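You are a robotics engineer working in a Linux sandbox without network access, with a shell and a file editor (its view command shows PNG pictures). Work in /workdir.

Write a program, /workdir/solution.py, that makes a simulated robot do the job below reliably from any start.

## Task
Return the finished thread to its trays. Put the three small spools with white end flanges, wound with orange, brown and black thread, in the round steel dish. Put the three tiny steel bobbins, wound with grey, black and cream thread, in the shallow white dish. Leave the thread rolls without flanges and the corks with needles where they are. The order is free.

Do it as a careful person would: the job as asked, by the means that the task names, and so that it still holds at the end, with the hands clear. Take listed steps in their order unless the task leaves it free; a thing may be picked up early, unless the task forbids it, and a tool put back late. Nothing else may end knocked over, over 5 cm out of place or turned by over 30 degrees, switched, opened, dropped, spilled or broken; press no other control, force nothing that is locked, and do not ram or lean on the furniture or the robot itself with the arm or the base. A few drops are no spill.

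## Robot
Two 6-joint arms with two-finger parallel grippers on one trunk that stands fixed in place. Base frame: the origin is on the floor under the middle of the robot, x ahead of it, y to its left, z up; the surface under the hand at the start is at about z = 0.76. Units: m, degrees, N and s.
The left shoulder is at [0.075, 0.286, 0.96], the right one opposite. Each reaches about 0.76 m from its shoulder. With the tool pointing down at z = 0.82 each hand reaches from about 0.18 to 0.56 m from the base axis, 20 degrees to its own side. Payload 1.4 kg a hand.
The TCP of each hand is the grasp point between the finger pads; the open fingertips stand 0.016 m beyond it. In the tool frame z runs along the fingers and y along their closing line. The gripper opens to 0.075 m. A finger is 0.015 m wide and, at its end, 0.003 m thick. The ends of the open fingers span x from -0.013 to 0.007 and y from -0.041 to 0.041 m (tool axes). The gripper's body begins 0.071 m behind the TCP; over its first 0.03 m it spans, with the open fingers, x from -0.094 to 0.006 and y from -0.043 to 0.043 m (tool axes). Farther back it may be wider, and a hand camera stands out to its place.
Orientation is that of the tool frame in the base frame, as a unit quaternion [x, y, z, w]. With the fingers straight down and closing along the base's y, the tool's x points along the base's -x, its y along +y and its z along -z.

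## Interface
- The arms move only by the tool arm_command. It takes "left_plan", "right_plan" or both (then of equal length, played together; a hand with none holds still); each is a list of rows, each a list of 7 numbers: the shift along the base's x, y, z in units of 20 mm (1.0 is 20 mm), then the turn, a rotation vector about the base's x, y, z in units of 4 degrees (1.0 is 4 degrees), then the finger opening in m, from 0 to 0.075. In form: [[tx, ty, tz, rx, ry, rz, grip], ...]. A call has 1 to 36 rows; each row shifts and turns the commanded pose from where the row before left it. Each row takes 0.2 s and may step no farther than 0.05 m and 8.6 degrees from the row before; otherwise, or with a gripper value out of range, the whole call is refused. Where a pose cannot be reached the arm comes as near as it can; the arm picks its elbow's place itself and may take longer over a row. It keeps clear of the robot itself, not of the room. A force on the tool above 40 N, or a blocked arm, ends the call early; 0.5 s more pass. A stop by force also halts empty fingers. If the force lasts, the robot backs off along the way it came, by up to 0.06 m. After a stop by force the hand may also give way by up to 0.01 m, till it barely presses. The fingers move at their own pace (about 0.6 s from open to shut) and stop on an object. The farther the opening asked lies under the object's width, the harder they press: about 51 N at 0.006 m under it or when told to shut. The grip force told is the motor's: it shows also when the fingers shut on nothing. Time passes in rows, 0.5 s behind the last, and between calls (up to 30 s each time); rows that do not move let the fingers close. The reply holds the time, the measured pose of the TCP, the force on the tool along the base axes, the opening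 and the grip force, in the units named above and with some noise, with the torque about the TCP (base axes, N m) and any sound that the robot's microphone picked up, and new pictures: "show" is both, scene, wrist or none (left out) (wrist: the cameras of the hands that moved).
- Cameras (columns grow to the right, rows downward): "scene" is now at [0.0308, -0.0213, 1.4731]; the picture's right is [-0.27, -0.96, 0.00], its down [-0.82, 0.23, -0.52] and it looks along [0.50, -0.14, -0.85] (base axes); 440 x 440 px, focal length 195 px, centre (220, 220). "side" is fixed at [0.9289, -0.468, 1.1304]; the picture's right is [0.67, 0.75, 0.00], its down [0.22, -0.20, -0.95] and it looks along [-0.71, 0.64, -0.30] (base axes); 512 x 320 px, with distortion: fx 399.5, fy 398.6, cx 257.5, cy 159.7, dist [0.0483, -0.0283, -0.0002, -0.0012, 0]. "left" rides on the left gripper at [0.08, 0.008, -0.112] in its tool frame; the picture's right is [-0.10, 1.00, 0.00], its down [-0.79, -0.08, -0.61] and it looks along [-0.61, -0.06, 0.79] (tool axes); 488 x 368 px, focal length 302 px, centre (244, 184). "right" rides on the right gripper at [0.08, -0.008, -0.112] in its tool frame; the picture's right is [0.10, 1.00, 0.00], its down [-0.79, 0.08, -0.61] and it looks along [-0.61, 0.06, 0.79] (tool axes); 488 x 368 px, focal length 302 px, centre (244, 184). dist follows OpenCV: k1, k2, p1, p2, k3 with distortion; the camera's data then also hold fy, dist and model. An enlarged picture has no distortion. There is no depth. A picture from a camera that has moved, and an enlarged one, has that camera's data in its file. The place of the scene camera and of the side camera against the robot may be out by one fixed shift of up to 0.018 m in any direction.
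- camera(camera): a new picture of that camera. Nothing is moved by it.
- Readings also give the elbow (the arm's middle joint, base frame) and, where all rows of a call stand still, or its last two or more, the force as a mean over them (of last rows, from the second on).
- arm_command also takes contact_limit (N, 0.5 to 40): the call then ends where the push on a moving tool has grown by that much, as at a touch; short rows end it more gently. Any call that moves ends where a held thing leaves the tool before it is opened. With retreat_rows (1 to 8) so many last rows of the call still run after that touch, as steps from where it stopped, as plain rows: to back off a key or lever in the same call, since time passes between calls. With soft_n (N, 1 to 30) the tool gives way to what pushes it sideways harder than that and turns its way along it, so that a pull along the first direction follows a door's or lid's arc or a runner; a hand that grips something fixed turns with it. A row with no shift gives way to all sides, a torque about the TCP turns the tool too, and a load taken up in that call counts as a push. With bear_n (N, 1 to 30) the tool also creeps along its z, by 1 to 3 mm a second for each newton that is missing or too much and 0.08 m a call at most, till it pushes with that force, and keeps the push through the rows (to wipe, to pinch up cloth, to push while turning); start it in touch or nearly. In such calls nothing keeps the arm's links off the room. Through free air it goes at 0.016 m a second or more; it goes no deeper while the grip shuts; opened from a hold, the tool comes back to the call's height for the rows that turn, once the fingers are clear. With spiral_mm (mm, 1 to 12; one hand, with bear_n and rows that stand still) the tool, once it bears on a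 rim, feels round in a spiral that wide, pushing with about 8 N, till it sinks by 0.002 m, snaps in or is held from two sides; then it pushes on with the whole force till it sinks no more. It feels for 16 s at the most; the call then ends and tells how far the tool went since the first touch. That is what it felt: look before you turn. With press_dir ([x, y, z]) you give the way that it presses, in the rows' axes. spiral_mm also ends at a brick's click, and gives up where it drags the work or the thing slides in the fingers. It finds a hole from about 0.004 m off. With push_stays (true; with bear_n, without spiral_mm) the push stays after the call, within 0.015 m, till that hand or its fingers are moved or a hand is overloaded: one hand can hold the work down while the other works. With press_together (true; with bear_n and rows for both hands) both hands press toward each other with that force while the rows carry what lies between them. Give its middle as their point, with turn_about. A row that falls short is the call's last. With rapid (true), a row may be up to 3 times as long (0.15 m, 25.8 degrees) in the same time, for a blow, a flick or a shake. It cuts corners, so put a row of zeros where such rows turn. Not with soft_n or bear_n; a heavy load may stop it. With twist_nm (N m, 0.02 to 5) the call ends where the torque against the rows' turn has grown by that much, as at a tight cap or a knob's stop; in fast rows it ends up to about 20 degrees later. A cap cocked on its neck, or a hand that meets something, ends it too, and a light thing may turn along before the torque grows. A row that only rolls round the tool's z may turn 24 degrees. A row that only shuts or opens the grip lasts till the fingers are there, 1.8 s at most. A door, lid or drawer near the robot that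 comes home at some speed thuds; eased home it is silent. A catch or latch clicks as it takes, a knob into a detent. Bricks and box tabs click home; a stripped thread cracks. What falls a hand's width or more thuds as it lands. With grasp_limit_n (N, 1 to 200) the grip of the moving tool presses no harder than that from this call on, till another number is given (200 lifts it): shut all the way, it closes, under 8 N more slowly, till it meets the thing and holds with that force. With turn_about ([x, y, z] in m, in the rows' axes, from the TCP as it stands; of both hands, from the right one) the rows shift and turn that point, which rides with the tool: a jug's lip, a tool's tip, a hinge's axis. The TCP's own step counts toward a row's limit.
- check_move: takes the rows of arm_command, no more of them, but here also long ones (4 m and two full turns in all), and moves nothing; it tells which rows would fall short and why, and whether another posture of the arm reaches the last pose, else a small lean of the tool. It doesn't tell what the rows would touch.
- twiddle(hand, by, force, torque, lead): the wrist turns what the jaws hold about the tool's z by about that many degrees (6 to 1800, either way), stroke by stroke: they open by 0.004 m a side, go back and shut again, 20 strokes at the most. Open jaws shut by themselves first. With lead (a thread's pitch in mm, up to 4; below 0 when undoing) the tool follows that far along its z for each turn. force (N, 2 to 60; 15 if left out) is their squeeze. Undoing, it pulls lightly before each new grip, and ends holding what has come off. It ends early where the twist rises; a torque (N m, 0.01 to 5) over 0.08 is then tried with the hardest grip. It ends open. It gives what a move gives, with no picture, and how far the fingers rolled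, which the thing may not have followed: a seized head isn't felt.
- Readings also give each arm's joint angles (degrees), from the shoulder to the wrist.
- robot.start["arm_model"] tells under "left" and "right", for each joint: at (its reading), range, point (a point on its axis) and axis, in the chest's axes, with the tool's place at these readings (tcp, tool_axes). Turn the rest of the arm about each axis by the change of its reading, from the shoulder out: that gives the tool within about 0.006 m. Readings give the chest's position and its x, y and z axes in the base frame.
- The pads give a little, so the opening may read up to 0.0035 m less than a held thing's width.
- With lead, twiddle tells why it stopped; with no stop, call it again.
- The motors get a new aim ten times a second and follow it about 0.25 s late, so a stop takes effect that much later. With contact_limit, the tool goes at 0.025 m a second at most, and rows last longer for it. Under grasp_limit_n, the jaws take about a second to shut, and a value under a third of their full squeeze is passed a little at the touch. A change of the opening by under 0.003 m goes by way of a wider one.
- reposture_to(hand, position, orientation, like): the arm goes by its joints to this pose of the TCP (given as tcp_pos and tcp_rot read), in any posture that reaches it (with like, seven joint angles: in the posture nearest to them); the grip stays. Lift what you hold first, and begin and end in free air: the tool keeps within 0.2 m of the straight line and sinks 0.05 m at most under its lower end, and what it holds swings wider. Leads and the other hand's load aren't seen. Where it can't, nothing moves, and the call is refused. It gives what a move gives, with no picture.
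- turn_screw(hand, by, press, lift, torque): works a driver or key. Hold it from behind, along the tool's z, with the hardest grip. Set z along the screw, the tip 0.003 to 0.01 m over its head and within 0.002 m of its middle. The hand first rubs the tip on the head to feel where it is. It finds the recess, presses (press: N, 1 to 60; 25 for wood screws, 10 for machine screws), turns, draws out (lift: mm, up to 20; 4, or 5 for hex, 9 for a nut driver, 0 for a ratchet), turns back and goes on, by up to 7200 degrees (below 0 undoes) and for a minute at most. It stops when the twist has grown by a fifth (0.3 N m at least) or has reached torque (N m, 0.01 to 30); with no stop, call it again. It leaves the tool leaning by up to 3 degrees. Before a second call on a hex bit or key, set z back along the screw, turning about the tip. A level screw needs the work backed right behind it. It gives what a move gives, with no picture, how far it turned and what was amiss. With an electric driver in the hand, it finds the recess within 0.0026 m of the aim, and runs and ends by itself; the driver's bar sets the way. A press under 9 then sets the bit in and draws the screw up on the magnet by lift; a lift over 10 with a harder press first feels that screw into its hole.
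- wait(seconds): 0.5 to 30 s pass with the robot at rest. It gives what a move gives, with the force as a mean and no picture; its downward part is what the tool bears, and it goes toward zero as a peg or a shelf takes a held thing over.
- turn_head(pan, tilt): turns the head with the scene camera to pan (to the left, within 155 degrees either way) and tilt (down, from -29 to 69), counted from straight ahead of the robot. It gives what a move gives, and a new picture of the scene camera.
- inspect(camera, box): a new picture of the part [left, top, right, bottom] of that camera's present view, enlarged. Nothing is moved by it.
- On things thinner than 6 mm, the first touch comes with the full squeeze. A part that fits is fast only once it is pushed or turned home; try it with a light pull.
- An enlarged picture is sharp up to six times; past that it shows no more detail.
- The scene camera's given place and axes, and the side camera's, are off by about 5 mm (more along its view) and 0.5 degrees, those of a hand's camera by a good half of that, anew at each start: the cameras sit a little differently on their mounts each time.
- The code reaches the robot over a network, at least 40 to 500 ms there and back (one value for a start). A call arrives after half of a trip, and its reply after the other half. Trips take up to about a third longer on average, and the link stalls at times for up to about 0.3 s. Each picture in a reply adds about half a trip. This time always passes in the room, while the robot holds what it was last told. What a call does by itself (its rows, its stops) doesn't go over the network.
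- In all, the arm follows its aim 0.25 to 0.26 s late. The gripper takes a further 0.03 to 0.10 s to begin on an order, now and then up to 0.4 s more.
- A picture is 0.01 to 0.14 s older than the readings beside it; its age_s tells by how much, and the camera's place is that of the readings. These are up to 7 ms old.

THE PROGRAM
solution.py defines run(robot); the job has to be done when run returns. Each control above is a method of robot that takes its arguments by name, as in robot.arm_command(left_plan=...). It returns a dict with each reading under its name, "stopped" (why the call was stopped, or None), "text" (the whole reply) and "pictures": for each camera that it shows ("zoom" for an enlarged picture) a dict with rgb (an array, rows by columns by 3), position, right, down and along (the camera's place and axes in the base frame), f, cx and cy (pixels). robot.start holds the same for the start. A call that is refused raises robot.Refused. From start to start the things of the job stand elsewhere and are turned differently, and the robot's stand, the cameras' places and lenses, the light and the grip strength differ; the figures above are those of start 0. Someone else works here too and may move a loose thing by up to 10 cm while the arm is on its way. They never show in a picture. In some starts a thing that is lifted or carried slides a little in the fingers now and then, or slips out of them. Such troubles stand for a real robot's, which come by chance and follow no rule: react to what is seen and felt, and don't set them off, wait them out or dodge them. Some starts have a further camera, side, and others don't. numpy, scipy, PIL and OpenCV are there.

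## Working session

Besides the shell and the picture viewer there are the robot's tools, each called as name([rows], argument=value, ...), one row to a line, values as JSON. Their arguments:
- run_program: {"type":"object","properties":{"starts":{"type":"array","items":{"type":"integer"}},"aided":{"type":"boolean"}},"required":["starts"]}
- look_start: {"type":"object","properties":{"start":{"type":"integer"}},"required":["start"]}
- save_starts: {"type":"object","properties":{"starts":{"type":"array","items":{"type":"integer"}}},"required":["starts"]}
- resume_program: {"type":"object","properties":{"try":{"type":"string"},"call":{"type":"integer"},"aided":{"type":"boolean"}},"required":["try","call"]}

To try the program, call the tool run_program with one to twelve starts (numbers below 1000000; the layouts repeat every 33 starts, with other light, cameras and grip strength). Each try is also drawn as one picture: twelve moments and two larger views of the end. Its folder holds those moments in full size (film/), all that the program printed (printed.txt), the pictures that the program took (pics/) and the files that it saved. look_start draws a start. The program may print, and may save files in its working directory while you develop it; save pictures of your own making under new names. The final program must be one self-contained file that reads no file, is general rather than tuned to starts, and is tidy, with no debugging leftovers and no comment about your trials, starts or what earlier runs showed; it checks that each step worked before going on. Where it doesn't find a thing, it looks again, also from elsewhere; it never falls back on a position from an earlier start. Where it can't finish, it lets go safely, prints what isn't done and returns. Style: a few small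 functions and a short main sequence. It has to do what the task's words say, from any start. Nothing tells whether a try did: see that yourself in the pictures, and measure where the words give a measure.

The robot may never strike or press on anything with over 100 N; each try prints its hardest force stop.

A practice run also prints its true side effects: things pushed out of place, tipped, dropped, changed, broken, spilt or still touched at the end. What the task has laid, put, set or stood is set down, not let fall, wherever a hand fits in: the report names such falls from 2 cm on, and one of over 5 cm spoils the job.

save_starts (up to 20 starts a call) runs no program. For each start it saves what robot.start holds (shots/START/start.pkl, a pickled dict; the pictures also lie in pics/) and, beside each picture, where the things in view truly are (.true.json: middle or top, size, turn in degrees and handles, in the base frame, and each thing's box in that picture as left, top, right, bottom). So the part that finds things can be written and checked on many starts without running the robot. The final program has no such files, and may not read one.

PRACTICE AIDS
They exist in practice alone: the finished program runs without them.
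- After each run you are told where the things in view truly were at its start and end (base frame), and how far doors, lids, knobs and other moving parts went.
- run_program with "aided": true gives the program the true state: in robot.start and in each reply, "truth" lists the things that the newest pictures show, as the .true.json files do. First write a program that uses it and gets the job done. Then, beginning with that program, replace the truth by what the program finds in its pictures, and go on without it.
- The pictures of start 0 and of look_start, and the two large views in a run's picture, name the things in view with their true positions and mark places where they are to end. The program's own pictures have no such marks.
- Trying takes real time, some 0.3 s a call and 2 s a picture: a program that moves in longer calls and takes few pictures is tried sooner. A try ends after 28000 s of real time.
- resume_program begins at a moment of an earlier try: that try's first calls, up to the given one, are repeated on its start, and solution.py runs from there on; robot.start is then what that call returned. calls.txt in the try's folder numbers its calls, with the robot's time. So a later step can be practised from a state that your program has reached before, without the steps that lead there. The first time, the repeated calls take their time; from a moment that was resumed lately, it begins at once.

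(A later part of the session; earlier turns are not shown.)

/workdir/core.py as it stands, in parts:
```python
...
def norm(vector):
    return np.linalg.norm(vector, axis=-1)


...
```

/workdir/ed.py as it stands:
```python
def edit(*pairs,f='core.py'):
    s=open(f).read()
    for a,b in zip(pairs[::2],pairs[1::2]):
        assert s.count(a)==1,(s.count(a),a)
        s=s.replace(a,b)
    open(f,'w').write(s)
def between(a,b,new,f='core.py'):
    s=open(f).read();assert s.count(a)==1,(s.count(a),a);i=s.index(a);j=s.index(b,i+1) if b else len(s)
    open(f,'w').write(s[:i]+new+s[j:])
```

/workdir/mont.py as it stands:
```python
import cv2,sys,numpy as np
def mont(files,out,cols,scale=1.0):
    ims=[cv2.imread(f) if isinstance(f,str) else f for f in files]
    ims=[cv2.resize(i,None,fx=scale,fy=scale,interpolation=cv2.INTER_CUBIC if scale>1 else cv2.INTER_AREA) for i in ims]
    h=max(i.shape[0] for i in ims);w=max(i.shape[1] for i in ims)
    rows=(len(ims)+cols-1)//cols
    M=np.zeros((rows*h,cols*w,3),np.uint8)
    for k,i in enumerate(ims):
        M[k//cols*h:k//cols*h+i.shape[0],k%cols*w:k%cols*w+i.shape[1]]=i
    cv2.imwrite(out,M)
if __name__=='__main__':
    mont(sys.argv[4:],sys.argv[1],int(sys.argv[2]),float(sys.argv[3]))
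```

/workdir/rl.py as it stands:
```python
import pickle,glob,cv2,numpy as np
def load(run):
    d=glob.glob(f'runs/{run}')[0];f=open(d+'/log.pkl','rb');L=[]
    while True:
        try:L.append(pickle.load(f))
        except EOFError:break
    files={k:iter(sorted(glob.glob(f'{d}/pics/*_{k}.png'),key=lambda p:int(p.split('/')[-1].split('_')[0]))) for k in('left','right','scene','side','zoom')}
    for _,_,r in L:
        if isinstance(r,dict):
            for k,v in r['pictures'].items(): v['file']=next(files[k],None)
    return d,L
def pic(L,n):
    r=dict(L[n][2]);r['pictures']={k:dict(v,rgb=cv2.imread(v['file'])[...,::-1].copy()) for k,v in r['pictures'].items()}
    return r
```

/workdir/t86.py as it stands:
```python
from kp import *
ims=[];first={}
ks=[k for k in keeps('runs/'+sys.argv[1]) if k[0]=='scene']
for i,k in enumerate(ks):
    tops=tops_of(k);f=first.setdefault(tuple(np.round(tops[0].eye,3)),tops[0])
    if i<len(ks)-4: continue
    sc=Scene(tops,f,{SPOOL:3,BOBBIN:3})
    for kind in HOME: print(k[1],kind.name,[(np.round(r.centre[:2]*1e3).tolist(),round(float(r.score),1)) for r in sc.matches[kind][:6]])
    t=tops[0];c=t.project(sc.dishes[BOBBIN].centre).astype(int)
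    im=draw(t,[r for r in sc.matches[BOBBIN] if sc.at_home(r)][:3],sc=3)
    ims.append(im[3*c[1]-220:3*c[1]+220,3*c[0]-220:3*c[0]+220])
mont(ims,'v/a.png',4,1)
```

```bash
cd /workdir && sed -n 345,800p core.py
```

```text
    return lying + [Thing(kind, np.r_[xy, TABLE + kind.length / 2], UP)]


def stencil(thing, view, pad):
    pixels, directions = view.drawn(thing.outline(view.eye))
    cols, rows = np.rint(pixels - view.project(thing.centre) + pad).astype(int).T
    image = np.zeros((2 * pad + 1, 2 * pad + 1, 2), np.float32)
    np.add.at(image, (rows, cols), directions)
    image = blur(image, 1)
    return image / np.linalg.norm(image)


def candidates(kind, top, count, allowed=np.ones(MAP_SHAPE), block=200, overlap=10):
    """The places in a top view that look most like the outline of this kind, as it shows in each block."""
    pad = int((kind.radius + kind.length / 2) / PIXEL) + 12
    edges = np.pad(top.edges, ((pad, pad), (pad, pad), (0, 0)))
    found = []
    for row in range(0, MAP_SHAPE[0], block - overlap):
        for col in range(0, MAP_SHAPE[1], block - overlap):
            window = edges[row:row + block + 2 * pad, col:col + block + 2 * pad]
            poses = resting(kind, top.at_height(np.array([col, row]) + block / 2, TABLE)[:2])
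            scores = np.array([cv2.matchTemplate(window, stencil(pose, top, pad), cv2.TM_CCORR) for pose in poses])
            best = scores.max(axis=0) * allowed[row:row + block, col:col + block]
            for r, c in np.argwhere((best == ndimage.maximum_filter(best, 11)) & (best > 0)):
                pose = poses[scores[:, r, c].argmax()]
                centre = top.at_height(np.array([col + c, row + r]) + 0.5, pose.centre[2])
                found.append(replace(pose, centre=centre, score=best[r, c]))
    return sorted(found, key=lambda thing: -thing.score)[:count]


def fitted(thing, views, shift, depth, turn, tries, pivot=None):
    """The thing shifted and turned, by about these amounts, till its outline lies best on the edges in the views."""
    axes = np.array([[1, 0, 0], [0, 1, 0], unit(views[0].eye - thing.centre)]) * [[shift], [shift], [depth]]
    lever = np.zeros(3) if pivot is None else thing.centre - pivot

    def varied(x):
        spin = turn * x[..., 3:]
        return replace(thing, centre=thing.centre + x[..., :3] @ axes + np.cross(spin, lever),
                       axis=unit(thing.axis + np.cross(spin, thing.axis)))

    def score(x):
        return np.mean([view.agreement(varied(x).outline(view.eye)) for view in views], axis=0) - 0.01 * norm(x) ** 2

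    best, value = best_of(score, np.ones(6), tries, 8 + tries // 400)
    return replace(varied(best), score=value)


def find_dish(kind, tops, depth=0.0002):
    fits = [fitted(guess, tops, 0.002, depth, 0, 500) for guess in candidates(kind, tops[0], 6)]
    dish = max(fits, key=lambda fit: fit.score)
    if dish.score < kind.faint:
        raise Trouble(f"the {kind.name} is not in sight")
    return dish


def align_pair(tops, pans):
    """Corrections for both head poses, from the error of the mount that makes matching rays meet."""
    sift = cv2.SIFT_create(3000)
    images = [np.uint8(np.clip(128 + 50 * texture(top.rgb), 0, 255)) for top in tops]
    (keys_a, looks_a), (keys_b, looks_b) = (sift.detectAndCompute(image, None) for image in images)
    good = [m for m, other in cv2.BFMatcher().knnMatch(looks_a, looks_b, 2) if m.distance < 0.7 * other.distance]
    if len(good) < 20:
        raise Trouble("the head's two views do not match")
    pixels = np.array([(keys_a[m.queryIdx].pt, keys_b[m.trainIdx].pt) for m in good]) + 0.5
    pixels = pixels[norm(pixels[:, 0] - pixels[:, 1]) < 80]
    heads = [twist([0, 0, np.radians(pan), *top.eye]) for top, pan in zip(tops, pans)]

    def corrections(mount):
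        return [head @ twist([*mount[:2], 0, *mount[2:], 0]) @ np.linalg.inv(head) for head in heads]

    def misses(mount):
        a, b = (tops[i].moved(change).at_height(pixels[:, i], TABLE) for i, change in enumerate(corrections(mount)))
        gap = (a - b) / PIXEL
        return np.r_[gap[:, 0], np.median(gap[:, 1]), mount / 0.05]

    mount = np.zeros(4)
    for loss in ("soft_l1", "cauchy"):
        mount = least_squares(misses, mount, loss=loss, f_scale=0.5, x_scale=0.01).x
    return corrections(mount)


def level_pair(tops):
    """Corrections that give the white dish its known size and stand it on the table."""
    z = np.mean([find_dish(WHITE_DISH, [top], depth=0.02).centre[2] for top in tops])
    level = frame(position=(TABLE + WHITE_DISH.length / 2 - z) * UP)
    sideways = [find_dish(WHITE_DISH, [top.moved(level)]).centre[1] for top in tops]
    return [frame(position=[0, np.mean(sideways) - y, 0]) @ level for y in sideways]


class Head:
    def __init__(self, robot):
        self.robot, self.outlooks = robot, {}

    def tiles(self, pan, tilt):
        """Enlarged pictures that cover the table in front of the robot."""
        whole = View.of(self.robot.turn_head(pan=pan, tilt=tilt)["pictures"]["scene"])
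        size, side = len(whole.rgb), int(whole.f * 0.48)
        spots = whole.project(np.mgrid[0.2:0.73:20j, -0.33:0.35:25j, TABLE:TABLE:1j].reshape(3, -1).T).clip(0, size)
        cells, counts = np.unique((spots - spots.min(axis=0)) // (0.88 * side), axis=0, return_counts=True)
        corners = (spots.min(axis=0) + (0.88 * cells[counts > 3] - 0.06) * side).clip(0, size - side)
        boxes = [[x, y, x + side, y + side] for x, y in corners.astype(int).tolist()]
        return [View.of(self.robot.inspect(camera="scene", box=box)["pictures"]["zoom"]) for box in boxes]

    def survey(self, pan, tilt, delivered):
        sides = self.tiles(pan, tilt), self.tiles(-pan, tilt)

        def tops(changes):
            return [top_view([tile.moved(change) for tile in tiles]) for tiles, change in zip(sides, changes)]

        corrections, earliest = self.outlooks.get((pan, tilt), (None, None))
        if corrections is None:
            aligned = align_pair(tops([frame(), frame()]), (pan, -pan))
            corrections = np.matmul(level_pair(tops(aligned)), aligned)
        views = tops(corrections)
        scene = Scene(views, earliest or views[0], delivered)
        self.outlooks.setdefault((pan, tilt), (corrections, views[0]))
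        return scene


class Scene:
    """What the head sees: the table's relief, the dish for each kind of reel, and the reels."""

    def __init__(self, tops, earliest, delivered):
        self.tops, self.delivered = tops, delivered
        heights, self.trust = height_map(tops)
        self.heights = heights.clip(0) * (self.trust > 0.45)
        pixels = np.dstack(np.indices(MAP_SHAPE)[::-1]) + 0.5
        self.points = np.float32(tops[0].at_height(pixels, TABLE + self.heights))
        self.flat = np.float32(tops[0].at_height(pixels, TABLE + 0.015))
        self.changed = blur((texture(tops[0].rgb) - texture(earliest.rgb)) ** 2, 6) > 0.7
        self.dishes = {kind: find_dish(dish, tops) for kind, dish in HOME.items()}
        self.trust *= tops[0].uncovered([self.dishes[SPOOL].surface(0.01)], 0)  # steel mirrors what is round it
        self.matches, self.reels = {}, []
        bumps = cv2.morphologyEx(self.heights, cv2.MORPH_TOPHAT, np.ones((45, 45)))
        self.find_reels(SPOOL, blur(self.heights, 6) > 0.014)
        self.find_reels(BOBBIN, (blur(bumps, 3) > 0.005) & (blur(self.heights, 3) < 0.028))

    def find_reels(self, kind, right_height):
        """Add the matches for this kind. Less proof is asked in its dish and where the picture has changed."""
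        top = self.tops[0]
        in_dish = top.uncovered([self.dishes[kind].surface(0.01)], 0) == 0
        unclaimed = top.uncovered([reel.surface(0.005) for reel in self.reels], 4)
        odds = np.where(self.changed | in_dish, 1.5, right_height) * unclaimed
        guesses = [self.grounded(guess) for guess in candidates(kind, top, 48, odds)]
        fits = [fitted(guess, self.tops, 0.0015, 0.002, 0.1, 200) for guess in guesses]
        for guess, reel in zip(guesses, fits):
            end_in_sight = abs(reel.axis @ unit(top.eye - reel.centre))
            support = np.mean([view.support(reel) for view in self.tops])
            reel.score = guess.score * (0.5 + support) * (0.8 + 0.4 * end_in_sight)
        found = self.matches[kind] = []
        for reel in sorted(fits, key=lambda reel: -reel.score):
            if not any(other.covers(reel.centre, 0.004) for other in found):
                found.append(self.grounded(reel))
        brought = list(filter(self.at_home, found))[:min(self.delivered[kind], COUNT - 1)]
        self.reels += [reel for reel in found if reel.score > LIKELY or reel in brought]

    def grounded(self, reel):
        """The reel levelled, and shifted along the line of sight till it rests on what it is seen against."""
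        top, slope = self.tops[0], abs(reel.axis[2])
        reel = replace(reel, axis=unit(reel.axis * [1, 1, 0]) if slope < 0.25 else UP if slope > 0.95 else reel.axis)
        z = TABLE + self.ground(reel) + reel.extent(UP)
        return replace(reel, centre=top.at_height(top.project(reel.centre), z))

    def ground(self, reel):
        """The height over the table of the dish's floor or the board under a reel."""
        for dish in self.dishes.values():
            if dish.covers(reel.centre, 0):
                return dish.kind.floor[1]
        ring = reel.centre + arc(reel.kind.radius + reel.kind.length / 2, 0, FULL, 40)
        height = float(np.percentile(sample(self.heights, self.tops[0].project(ring)), 30))
        return height if 0.008 < height < 0.018 else 0

    def at_home(self, reel):
        dish = self.dishes[reel.kind]
        return norm((reel.centre - dish.centre)[:2]) < dish.kind.radius - 0.01

    def count(self, kind):
        return sum(reel.score > LIKELY and self.at_home(reel) for reel in self.matches[kind])

    def strays(self, kind):
        return [reel for reel in self.matches[kind] if reel.score > kind.faint and not self.at_home(reel)]

    def shortfall(self):
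        """What is not done yet, in words."""
        outside = {kind: sum(reel.score > CERTAIN for reel in self.strays(kind)) for kind in HOME}
        return "; ".join(f"{self.count(kind)} of {COUNT} {kind.name}s in the {dish.name}, {outside[kind]} outside it"
                         for kind, dish in HOME.items() if self.count(kind) < COUNT or outside[kind])

    def room(self, without=None):
        """The free room between the known things, the bunches of needles and the rest of the relief."""
        top = self.tops[0]
        things = filter(None, (*self.dishes.values(), *self.reels, without))
        surfaces = {thing: thing.surface(VOXEL / 2) for thing in things}
        unknown = top.uncovered(surfaces.values(), 3)
        bodies = ndimage.grey_opening(ndimage.percentile_filter((self.heights * unknown)[::2, ::2], 33, 7), 6)
        needles = self.needles(unknown)[::2, ::2] & (ndimage.maximum_filter(bodies, 25) < 0.033)
        heights = np.maximum(ndimage.maximum_filter(bodies, 5) * (bodies > 0.004), 0.029 * needles)
        clutter = top.at_height(2 * np.argwhere(heights)[:, ::-1] + 0.5, TABLE + heights[heights > 0])
        surfaces.pop(without, None)
        return Room(np.concatenate([clutter, *surfaces.values()]))

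    def needles(self, where):
        """Patches of thin lines that fit no single height, followed out to their ends."""
        lines = hatching(self.tops[0].rgb) * where
        tangled = blur(np.float32(lines * (0.8 - self.trust) > 0.04), 7) > 0.7
        on_table = (self.trust > 0.55) & (self.heights < 0.008)
        return ndimage.binary_dilation(tangled, iterations=35, mask=(lines > 0.1) & ~on_table)

    @cached_property
    def landmarks(self):
        grey = np.log(self.tops[0].rgb.mean(axis=2, dtype=np.float32) + 40)
        corners = cv2.goodFeaturesToTrack(blur(grey, 1), 1500, 0.002, 9, mask=np.uint8(self.trust > 0.55), blockSize=9)
        return corners[:, 0].astype(int)

    def overlay(self, view, ground, shrink):
        """A hand's view laid over the map: its pixel for each place, where it sees clearly, the detail in both."""
        pixels = np.float32(view.project(ground[::shrink, ::shrink]))
        usable = sample(view.clear, pixels) > 0.9
        seen = texture(sample(blur(view.rgb, 0.4 * shrink), pixels)) * usable
        return pixels, usable, seen, texture(blur(self.tops[0].rgb, 0.4 * shrink)[::shrink, ::shrink])

    def likeness(self, view):
        """How well a hand's view agrees with the map; near ground counts the most."""
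        _, usable, seen, known = self.overlay(view, self.points, 2)
        weights = usable * (self.trust[::2, ::2] > 0.45) / norm(self.points[::2, ::2] - view.eye).clip(0.12) ** 1.5
        return dot(unit((weights * seen).ravel()), unit((weights * known).ravel()))

    def sightings(self, view, ground, shrink, half, reach):
        """Rows of a landmark's point and the pixel where the view shows it, sought near where it should be."""
        pixels, usable, seen, known = self.overlay(view, ground, shrink)
        found = []
        for col, row in self.landmarks // shrink:
            if usable[row, col]:
                patch, window = (cv2.getRectSubPix(image, (2 * size + 1,) * 2, (float(col), float(row)))
                                 for image, size in ((known, half), (seen, half + reach)))
                _, best, _, at = cv2.minMaxLoc(cv2.matchTemplate(window, patch, cv2.TM_CCORR))
                if best > 0.35 * np.sum(patch ** 2):
                    spot = np.add([at], (col, row)) - reach + 0.5
                    found.append([*self.points[row * shrink, col * shrink], *sample(pixels, spot)[0]])
        return np.float64(found).reshape(-1, 5)

    def located(self, view):
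        """A hand's view at the place that agrees best with the map, out of several that its landmarks suggest."""
        def refined(guess, reach):
            for *search, tolerance in ((2, 10, reach, 6), (1, 11, 12, 3), (1, 9, 4, 2)):
                guess = resected(view, self.sightings(guess, self.points, *search), tolerance)
            return guess

        rough = self.sightings(view, self.flat, 2, 10, 35)
        near = rough[norm(rough[:, :3] - view.eye) < 0.3]
        guesses = [view, refined(view, 8), *(refined(resected(view, rows, 8), 20) for rows in (rough, near))]
        best = max(guesses, key=self.likeness)
        return max(best, refined(best, 8), key=self.likeness)


def resected(view, sightings, tolerance):
    """The view placed so that as many of the sighted points as possible fall on their pixels; unmoved if too few do."""
    if len(sightings) < 12:
        return view
    points, pixels = sightings[:, :3], sightings[:, 3:]
    ok, _, _, kept = cv2.solvePnPRansac((points - view.eye) @ view.pose[:3, :3], (pixels - view.centre) / view.f,
                                        np.eye(3), None, iterationsCount=3000, confidence=0.9999,
                                        reprojectionError=tolerance / view.f, flags=cv2.SOLVEPNP_AP3P)
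    if not ok or len(kept) < 10:
        return view

    def placed(x):
        return replace(view, pose=view.pose @ twist(x))

    def misses(x, kept):
        doubt = np.tile(x / np.repeat([0.1, 0.02], 3), tolerance + 2)
        return np.r_[(placed(x).project(points[kept]) - pixels[kept]).ravel(), doubt]

    x = least_squares(misses, np.zeros(6), args=(kept.ravel(),), x_scale=0.01).x
    return placed(least_squares(misses, x, args=(slice(None),), loss="cauchy", f_scale=tolerance / 3, x_scale=0.01).x)


# ---------------------------------------------------------------- planning

def gripper_parts(opening, step=0.005):
    """Points over the two fingers, the body and the camera, in tool axes."""
    z = np.arange(0.016, -0.062, -step)
    back, thickness = (np.interp(z, FINGER_SECTIONS[:, 0], FINGER_SECTIONS[:, i]) for i in (1, 2))
    finger = np.concatenate([subdivided(np.array([(0.006, 0, h), (0.006, t, h), (b, t, h), (b, 0, h)]), step + t / 2)
                             for h, b, t in zip(z, back, thickness)]) + [0, opening / 2, 0]
    body = np.mgrid[-0.1:0.012:9j, -0.048:0.048:7j, -0.11:-0.066:2j].reshape(3, -1).T
    camera = np.mgrid[0.072:0.108:3j, -0.022:0.022:3j, -0.14:-0.107:2j].reshape(3, -1).T
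    return finger, finger * [1, -1, 1], body, camera


SHUT = np.concatenate(gripper_parts(0))
SPREAD = np.concatenate(gripper_parts(1)) - SHUT


def gripper(opening):
    return SHUT + np.multiply.outer(opening, SPREAD)


class Room:
    """How far each place over the table is from the nearest obstacle; below zero inside one."""

    def __init__(self, points):
        self.shape = np.r_[np.array(MAP_SHAPE) * PIXEL / VOXEL, 60].astype(int)
        self.relief = np.zeros(self.shape[:2], np.float32)
        np.maximum.at(self.relief, self.cells(points)[:2], points[:, 2] - TABLE)
        layers = []
        for z in (np.arange(self.shape[2]) + 0.5) * VOXEL:
            beside = (cv2.distanceTransform(np.uint8(self.relief < z), cv2.DIST_L2, 5) - 0.5) * VOXEL
            layer = np.float32(np.where(self.relief < z, beside, z - self.relief))
            layers.append(np.minimum(layer, layers[-1] + 1.5 * VOXEL) if layers else layer)
        self.distances = np.dstack(layers)

    def cells(self, points):
        index = (points - [*MAP_CORNER, TABLE]) / [-VOXEL, -VOXEL, VOXEL]
        return tuple(np.moveaxis(index.astype(int).clip(0, self.shape - 1), -1, 0))

    def clearance(self, points):
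        return self.distances[self.cells(points)].min(axis=-1)

    def bare_spot(self):
        """A free part of the table that both hands reach."""
        spots = np.mgrid[0.3:0.5:21j, -0.08:0.08:17j, TABLE:TABLE:1j].reshape(3, -1).T
        merit = self.clearance(spots[:, None]).clip(0, 0.055) - 0.05 * norm(spots - spots.mean(axis=0))
        return Thing(BARE_TABLE, spots[merit.argmax()], UP)

    def leeway(self, pose, opening):
        """The gripper's clearance at a pose and on the last of its way there."""
        return np.min([self.clearance(carried(backed(pose, d), gripper(opening))) for d in (0, 0.025)], axis=0)


def beyond(value, limit, scale):
    return (np.maximum(value - limit, 0) / scale) ** 2


def tight(clearance):
    return beyond(0.009, clearance, 0.004)


@dataclass
class Plan:
    hand: "Hand"
    thing: Thing
    pose: np.ndarray
    opening: float
    cost: float


def plan_grasp(hand, room, reel, yaw):
    """The best way to take the reel with the hand turned to about this yaw."""
    height = reel.extent(UP)
    bite = np.clip(height - 0.006, 0.003, 0.011)
    lowest = reel.centre[2] - 0.3 * height - 0.7 * bite
    sizes = np.array([2 * reel.kind.radius, reel.kind.length])

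    def plan(x):
        pose = np.r_[reel.centre, yaw, 0, 0] + x[..., :3] @ np.eye(3, 6, 3)
        tool = attitude(pose)
        pose[..., :3] -= tool @ [-0.002, 0, 0.016 - bite]
        width = 2 * reel.extent(tool[..., 1])
        opening = np.minimum(width + 0.014 + np.abs(x[..., 3]), 0.075)
        play = (opening - width) / 2
        lift = (lowest - carried(pose, gripper(opening))[..., 2].min(axis=-1)).clip(0)
        facing = np.abs(tool[..., 1] @ reel.axis)
        pose = raised(pose, lift + 0.003 * facing)  # flat ends can be held higher, clear of a loose thread end
        askew = np.minimum(facing ** 2, 1 - facing ** 2) / 0.2 ** 2
        leeway = np.minimum(room.leeway(pose, opening), room.clearance(carried(pose, gripper(width))))
        behind = room.clearance(carried(pose, gripper(opening)[..., SHUT[:, 2] < -0.03, :]))
        cost = (tight(leeway) + (0.021 - leeway).clip(0) / 0.003 + 2 * tight(behind) + 1.5 * tight(play) + play / 0.025
                + askew + (lift / (0.4 * height)) ** 2 + 3.4 * (width / sizes.min() - 1) ** 2
                + norm(x[..., 1:3] / [0.3, 0.6]) ** 2 + hand.strain(raised(backed(pose, 0.03), 0.04)))
        return Plan(hand, reel, pose, opening, cost)

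    return plan(best_of(lambda x: -plan(x).cost, [0.4, 0.25, 0.35, 0.004])[0])


def plan_release(hand, scene, room, load, site):
    """The best way to set the load, given in tool axes, down on the floor of a site."""
    radius, floor = site.kind.floor[0], site.centre[2] - site.kind.length / 2 + site.kind.floor[1]
    opening = min(2 * load.extent(CLOSING) + 0.008, 0.075)
    hull = load.surface(0.4 * load.kind.radius)
    others = [(reel.centre - site.centre)[:2] for reel in scene.reels if site.covers(reel.centre, 0)]

    def plan(x):
        pose = np.r_[site.centre, 0, 0, 0] + x * [1, 1, 0, 1, 1, 1]
        tool = attitude(pose)
        pose[..., :3] -= tool @ load.centre
        lowest = [carried(pose, points)[..., 2].min(axis=-1) - floor for points in (hull, gripper(opening))]
        lift = np.abs(x[..., 2]) + 0.004 - np.minimum(*lowest)
        pose = raised(pose, lift)
        gap, axis, off_centre = lowest[0] + lift, tool @ load.axis, norm(x[..., :2])
        landed, slope = carried(raised(pose, 0.004 - gap), hull), axis[..., 2]
        ends = [norm(x[..., :2] + side * load.kind.length * axis[..., :2]) for side in (-0.67, 0.67)]
        cost = (0.5 * tight(room.leeway(pose, opening)) + tight(room.clearance(landed) + 0.003)
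                + hand.strain(raised(pose, 0.06)) + (gap / 0.007) ** 2
                + np.minimum(slope ** 2, 1 - slope ** 2) * load.kind.length / 0.005 + 2 * norm(x[..., 4:]) ** 2
                + beyond(np.max([*ends, off_centre + load.kind.radius], axis=0), radius, 0.002))
        if scene.delivered[load.kind] < COUNT - 1:  # leave room for the next ones
            cost += 6 * (0.6 - off_centre / radius).clip(0)
        if len(others) == 1:
            cost += (norm(x[..., :2] - others[0]).clip(2 * load.kind.radius) - 2.5 * load.kind.radius) / 0.01
        return Plan(hand, site, pose, opening, cost + DETOUR * (site.kind == BARE_TABLE))

    return plan(best_of(lambda x: -plan(x).cost, [radius / 2.5, radius / 2.5, 0.004, 1.2, 0.35, 0.3], 1000, 12)[0])


def in_hand(reel, pose):
    tool = attitude(pose)
    return replace(reel, centre=(reel.centre - pose[:3]) @ tool * [1, 0, 1], axis=reel.axis @ tool)


def choose_release(hand, scene, room, load, origin=None):
    """Into the load's dish; onto a bare spot if it has to be wiped off, or if only the other hand gets to the dish."""
    spot = room.bare_spot()
    direct = plan_release(hand, scene, room, load, spot if hand.sticky else scene.dishes[load.kind])
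    if direct.cost < DETOUR or origin is not None and spot.covers(origin, 0.03):
        return direct
    return min(direct, plan_release(hand, scene, room, load, spot), key=lambda plan: plan.cost)


def attempts(reel, history):
    return [plan for plan in history if plan.thing.kind == reel.kind and reel.covers(plan.thing.centre, 0)]


def choose_grasp(hands, scene, room, reel, history):
    """The grasp that makes taking the reel and putting it down the easiest.
    After a miss it is a little deeper, and rather from another side or with the other hand."""
    def effort(grasp):
        alike = sum(norm((old.pose - grasp.pose)[:4] * [1, 1, 1, 0.03]) < 0.015 for old in misses)
        return grasp.cost + 3 * alike + 3 * sum(old.hand is grasp.hand for old in misses)

    def whole_effort(grasp):
        return effort(grasp) + 2 * choose_release(grasp.hand, scene, room, in_hand(reel, grasp.pose), reel.centre).cost

    misses = attempts(reel, history)
    yaws = np.arctan2(reel.axis[1], reel.axis[0] + 1e-9) % (np.pi / 2) + np.arange(-2, 2) * np.pi / 2
    grasps = sorted((plan_grasp(hand, room, reel, yaw) for hand in hands for yaw in yaws), key=effort)
    best = min(grasps[:5], key=whole_effort)
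    return replace(best, pose=raised(best.pose, -0.0015 * len(misses)))


def order(reel):
    """Spools from near to far; then the bobbins, the flat and the far ones while their dish has the most room."""
    if reel.kind == SPOOL:
        return 0, reel.centre[0]
    return 1, abs(reel.axis[2]) < 0.5, -reel.centre[0]


def choose_reel(scene, history):
    """The next reel to fetch, if any: the first in order of the least tried ones.
    A match needs the more proof, the fuller its set is by the deliveries and by what is seen in the dish."""
    def tries(reel):
        return len(attempts(reel, history))

    def proof(reel):
        return reel.score - 0.5 * tries(reel)
```

```bash
cd /workdir && cat t101.py; grep -n "look" runs/033_start121314/dev.txt | head -60; cat kp.py
```

```text
import glob,re,numpy as np,sys
num=lambda s:np.array([float(x) for x in s.split()])
R=[];F={}
for f in sorted(glob.glob('runs/*/dev.txt')):
    run=f.split('/')[1]
    if run[:3] not in sys.argv[1:]:continue
    o=[];s=[];lk=[]
    for l in open(f):
        m=re.search(r'look (\S+) off \[(.*?)\] skew \[(.*?)\]',l)
        if m: lk.append(float(m[1]));o.append(np.linalg.norm(num(m[2])));s.append(np.linalg.norm(num(m[3])))
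        m=re.search(r'fit (\w+).*\] (\S+) \S+$',l)
        if m: F.setdefault(m[1],[]).append((float(m[2]),run[:3]+':'+run[9:],l.split()[0]))
    R.append((max(o),max(s),min(lk),run))
for i in range(3):print([(round(r[i],2).item() if i<2 else r[i],r[3]) for r in sorted(R,key=lambda r:r[i]*(1 if i==2 else -1))[:6]])
for k,v in F.items():print(k,len(v),sorted(v)[:7])
4:[23 63s]   look 0.60 off [  9.4 -30.3  -1. ] skew [-5.8  1.5 -5.5] at [294.4   9.4  93.   78.6   0.6   5.2]
6:[25 71s]   look 0.57 off [ 10.9 -32.9  -3.7] skew [-6.   2.6 -5.2] at [287.9  35.2  62.4  83.9   0.8  -0.5]
9:[28 82s]   look 0.57 off [ 10.6 -32.3  -4.1] skew [-5.7  2.5 -5.2] at [286.3  38.2  60.   84.1   0.9  -1. ]
29:[64 187s]   look 0.68 off [ 3.  -6.2  0.6] skew [ 1.9 -1.7 -2.4] at [366.7  40.2  94.3  -8.8  -4.8  -9.3]
31:[66 195s]   look 0.63 off [ 3.4 -5.6 -0. ] skew [ 1.7 -1.4 -2.4] at [363.6  47.1  62.9  -6.4  -7.2  -7.6]
34:[68 203s]   look 0.62 off [ 3.9 -5.2 -0.5] skew [ 1.6 -1.3 -2.4] at [363.7  47.9  60.3  -6.2  -7.3  -7.4]
54:[105 310s]   look 0.65 off [ 4.1 -5.8  0.9] skew [ 1.9 -1.3 -2.3] at [427.9  46.6  94.   -3.9   0.8 -13.9]
56:[107 318s]   look 0.58 off [ 3.4 -5.5  0.9] skew [ 2.1 -1.3 -2.3] at [427.1  45.9  63.4  -4.2   0.6 -14. ]
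59:[110 328s]   look 0.55 off [ 2.7 -6.7  0.9] skew [ 2.1 -1.4 -2.3] at [426.9  46.3  56.2  -4.5   0.5 -14. ]
79:[147 435s]   look 0.72 off [ 4.  -6.5 -1. ] skew [ 1.6 -1.6 -2.6] at [363.7 -12.8  87.2 -13.8  -1.2  -0.7]
81:[149 441s]   look 0.71 off [ 3.8 -6.6 -1.4] skew [ 1.8 -1.9 -2.6] at [362.6 -13.1  59.4 -13.7  -0.8  -0.8]
84:[151 448s]   look 0.58 off [ 4.2 -5.9 -2.1] skew [ 1.5 -1.6 -2.6] at [363.3 -13.2  30.6 -13.7  -1.   -0.6]
103:[186 550s]   look 0.66 off [ 6.2 -7.2 -1.8] skew [ 1.8 -2.4 -2.2] at [395.6 -59.7  96.4 -74.5   1.4 -13.1]
105:[188 558s]   look 0.57 off [ 5.9 -7.6 -1.6] skew [ 1.8 -2.4 -2.4] at [393.5 -58.4  64.8 -75.2   0.4 -12.9]
108:[191 568s]   look 0.51 off [ 6.3 -6.8 -1.8] skew [ 1.8 -2.5 -2.4] at [396.4 -58.7  47.1 -75.    0.4 -12.9]
128:[230 673s]   look 0.52 off [ 6.2 -7.4 -1.2] skew [ 1.8 -2.7 -2. ] at [427.9 -58.   96.3 -85.2   3.  -21.3]
130:[232 680s]   look 0.42 off [ 6.  -7.8 -1.8] skew [ 1.7 -2.7 -2.2] at [428.4 -57.8  66.8 -85.7   2.9 -21. ]
133:[234 688s]   look 0.37 off [ 6.1 -7.7 -1.5] skew [ 1.8 -2.6 -2.2] at [429.1 -56.3  48.5 -85.6   3.  -21. ]
from rl import *
from core import *
import core,sys,time
from mont import mont
np.set_printoptions(precision=1,suppress=True,linewidth=200)
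KN={k.name:k for k in (SPOOL,BOBBIN,STEEL_DISH,WHITE_DISH,BARE_TABLE)}
TK={'thread spool':SPOOL,'bobbin':BOBBIN,'bobbin dish':STEEL_DISH,'button dish':WHITE_DISH}
def th(t): return t and Thing(KN[t[0]],*t[1:])
def keeps(d):
    f=open(d+'/keep.pkl','rb')
    while True:
        try:yield pickle.load(f)
        except EOFError:return
def tops_of(k): return [View(cv2.imdecode(t[0],1),*t[1:]) for t in k[2]]
def aims(run):
    d,L=load(run)
    for k in keeps(d):
        if k[0]=='scene': sc=k;continue
        _,n,side,mount,off,skew,ld,thing=k
        if n>=len(L) or side not in L[n][2]['pictures']: continue
        h=Hand.__new__(Hand);h.side,h.reading,h.mount,h.offset,h.skew,h.load=side,pic(L,n),mount,off,Rotation.from_rotvec(skew),th(ld)
        h.command=lambda *a,**k:None;h.shoulder=np.array([.06,.3 if side=='left' else -.3,.96])
        yield n,sc,h,th(thing)
def view_of(h):
    view=replace(View.of(h.reading['pictures'][h.side]),pose=h.mount)
    view.clear=view.uncovered([*gripper_parts(h.width)[:3],*h.held()],7)
    return view.moved(h.tool)
def draw(v,things,cols=((0,0,255),(0,255,0)),text='',sc=1):
    im=cv2.resize(v.rgb[...,::-1],None,fx=sc,fy=sc,interpolation=cv2.INTER_CUBIC)
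    if v.clear is not None: cv2.drawContours(im,[c*sc for c in cv2.findContours(np.uint8(v.clear),cv2.RETR_LIST,cv2.CHAIN_APPROX_SIMPLE)[0]],-1,(255,100,0),1)
    for t,c in zip(things,list(cols)+[cols[-1]]*20):
        for p in v.drawn(t.outline(v.eye))[0]: cv2.circle(im,tuple(int(x) for x in p*sc),1,c,-1)
    cv2.putText(im,text,(4,im.shape[0]-8),0,.55,(0,255,255),1)
    return im
def truth(L,a,b):
    T={}
    for n in range(max(a,0),b+1):
        for t in L[n][2].get('truth',[]):
            if t['name'] in TK: T[t['name'],tuple(np.round(np.array(t['centre'])/.004))]=t
    o=[]
    for t in T.values():
        y=np.radians(t['yaw']+90);tl=np.radians(t['tilt'])
        o.append(Thing(TK[t['name']],np.array(t['centre']),np.array([np.cos(y)*np.sin(tl),np.sin(y)*np.sin(tl),np.cos(tl)])))
    return o
```

```bash
cd /workdir && python3 - <<'E'
from ed import edit
edit("if norm(offset) > 0.036 or skew.magnitude() > np.radians(12):","if norm(offset) > 0.046 or skew.magnitude() > np.radians(13):")
E
python3 t86.py 052_start541335
```

```text
280 spool [([393.0, 168.0], 24.6), ([340.0, 147.0], 8.8), ([349.0, 209.0], 8.8), ([425.0, 195.0], 5.7), ([304.0, 172.0], 5.2), ([490.0, 140.0], 5.1)]
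280 bobbin [([504.0, 170.0], 12.8), ([514.0, 147.0], 6.5), ([486.0, 142.0], 5.4), ([490.0, 183.0], 5.2), ([324.0, 239.0], 5.0), ([504.0, 109.0], 4.8)]
298 spool [([391.0, 167.0], 28.1), ([347.0, 207.0], 10.3), ([340.0, 144.0], 8.3), ([421.0, 198.0], 6.5), ([213.0, -18.0], 5.9), ([399.0, 211.0], 5.3)]
298 bobbin [([500.0, 169.0], 15.7), ([512.0, 146.0], 7.6), ([484.0, 141.0], 6.4), ([202.0, 40.0], 5.0), ([260.0, -9.0], 4.9), ([229.0, 2.0], 4.6)]
316 spool [([390.0, 167.0], 27.1), ([337.0, 146.0], 10.9), ([346.0, 205.0], 8.0), ([431.0, 198.0], 5.4), ([212.0, -18.0], 4.6), ([212.0, 25.0], 4.5)]
316 bobbin [([499.0, 169.0], 14.6), ([509.0, 146.0], 7.0), ([493.0, 135.0], 5.6), ([484.0, 181.0], 5.5), ([475.0, 152.0], 5.1), ([486.0, 205.0], 4.6)]
334 spool [([389.0, 167.0], 30.0), ([345.0, 207.0], 10.0), ([337.0, 146.0], 8.9), ([420.0, 194.0], 6.7), ([211.0, -18.0], 5.0), ([397.0, 212.0], 4.7)]
334 bobbin [([499.0, 169.0], 17.0), ([510.0, 147.0], 7.6), ([474.0, 153.0], 6.5), ([480.0, 139.0], 5.9), ([224.0, 29.0], 5.3), ([481.0, 180.0], 5.2)]
```

View /workdir/v/a.png

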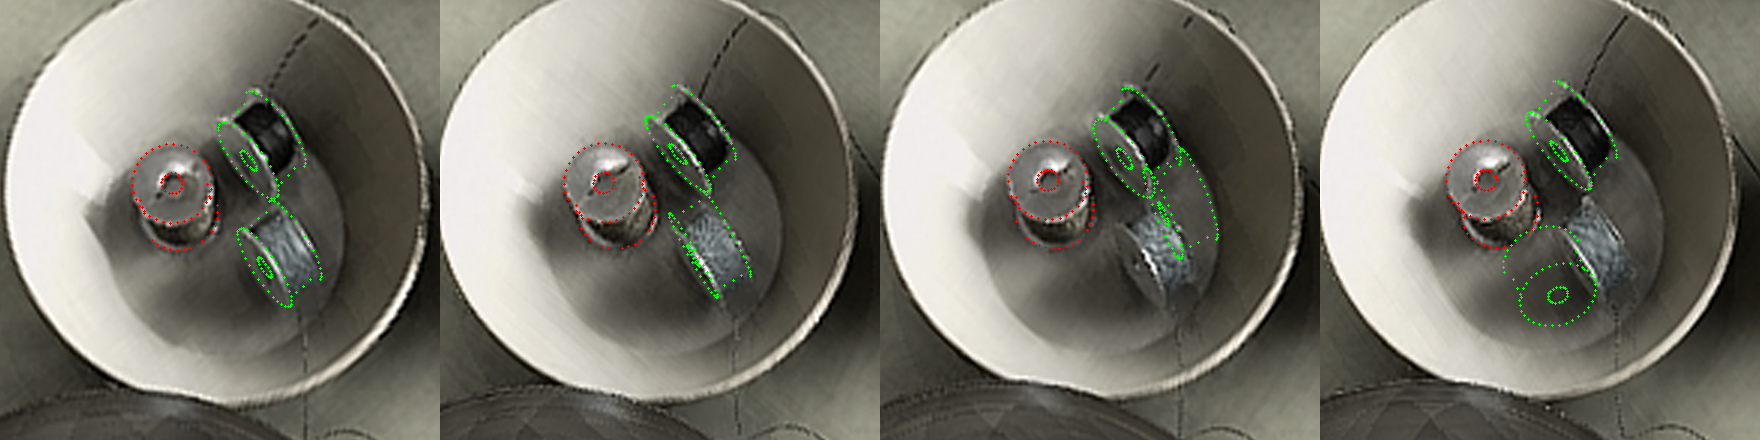

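```bash
cd /workdir && cp core.py core_v22.py && cp core.py solution.py && python3 -c "import solution" && awk 'length>120' solution.py | wc -l && wc -l solution.py && for n in 302716 30666 903385 537583 186728 856895 879534 206797 548570 903699; do ls runs | grep -c "start$n$"; done | tr '\n' ' '
```

```text
0
1104 solution.py
0 0 0 0 0 0 0 0 0 0 
```

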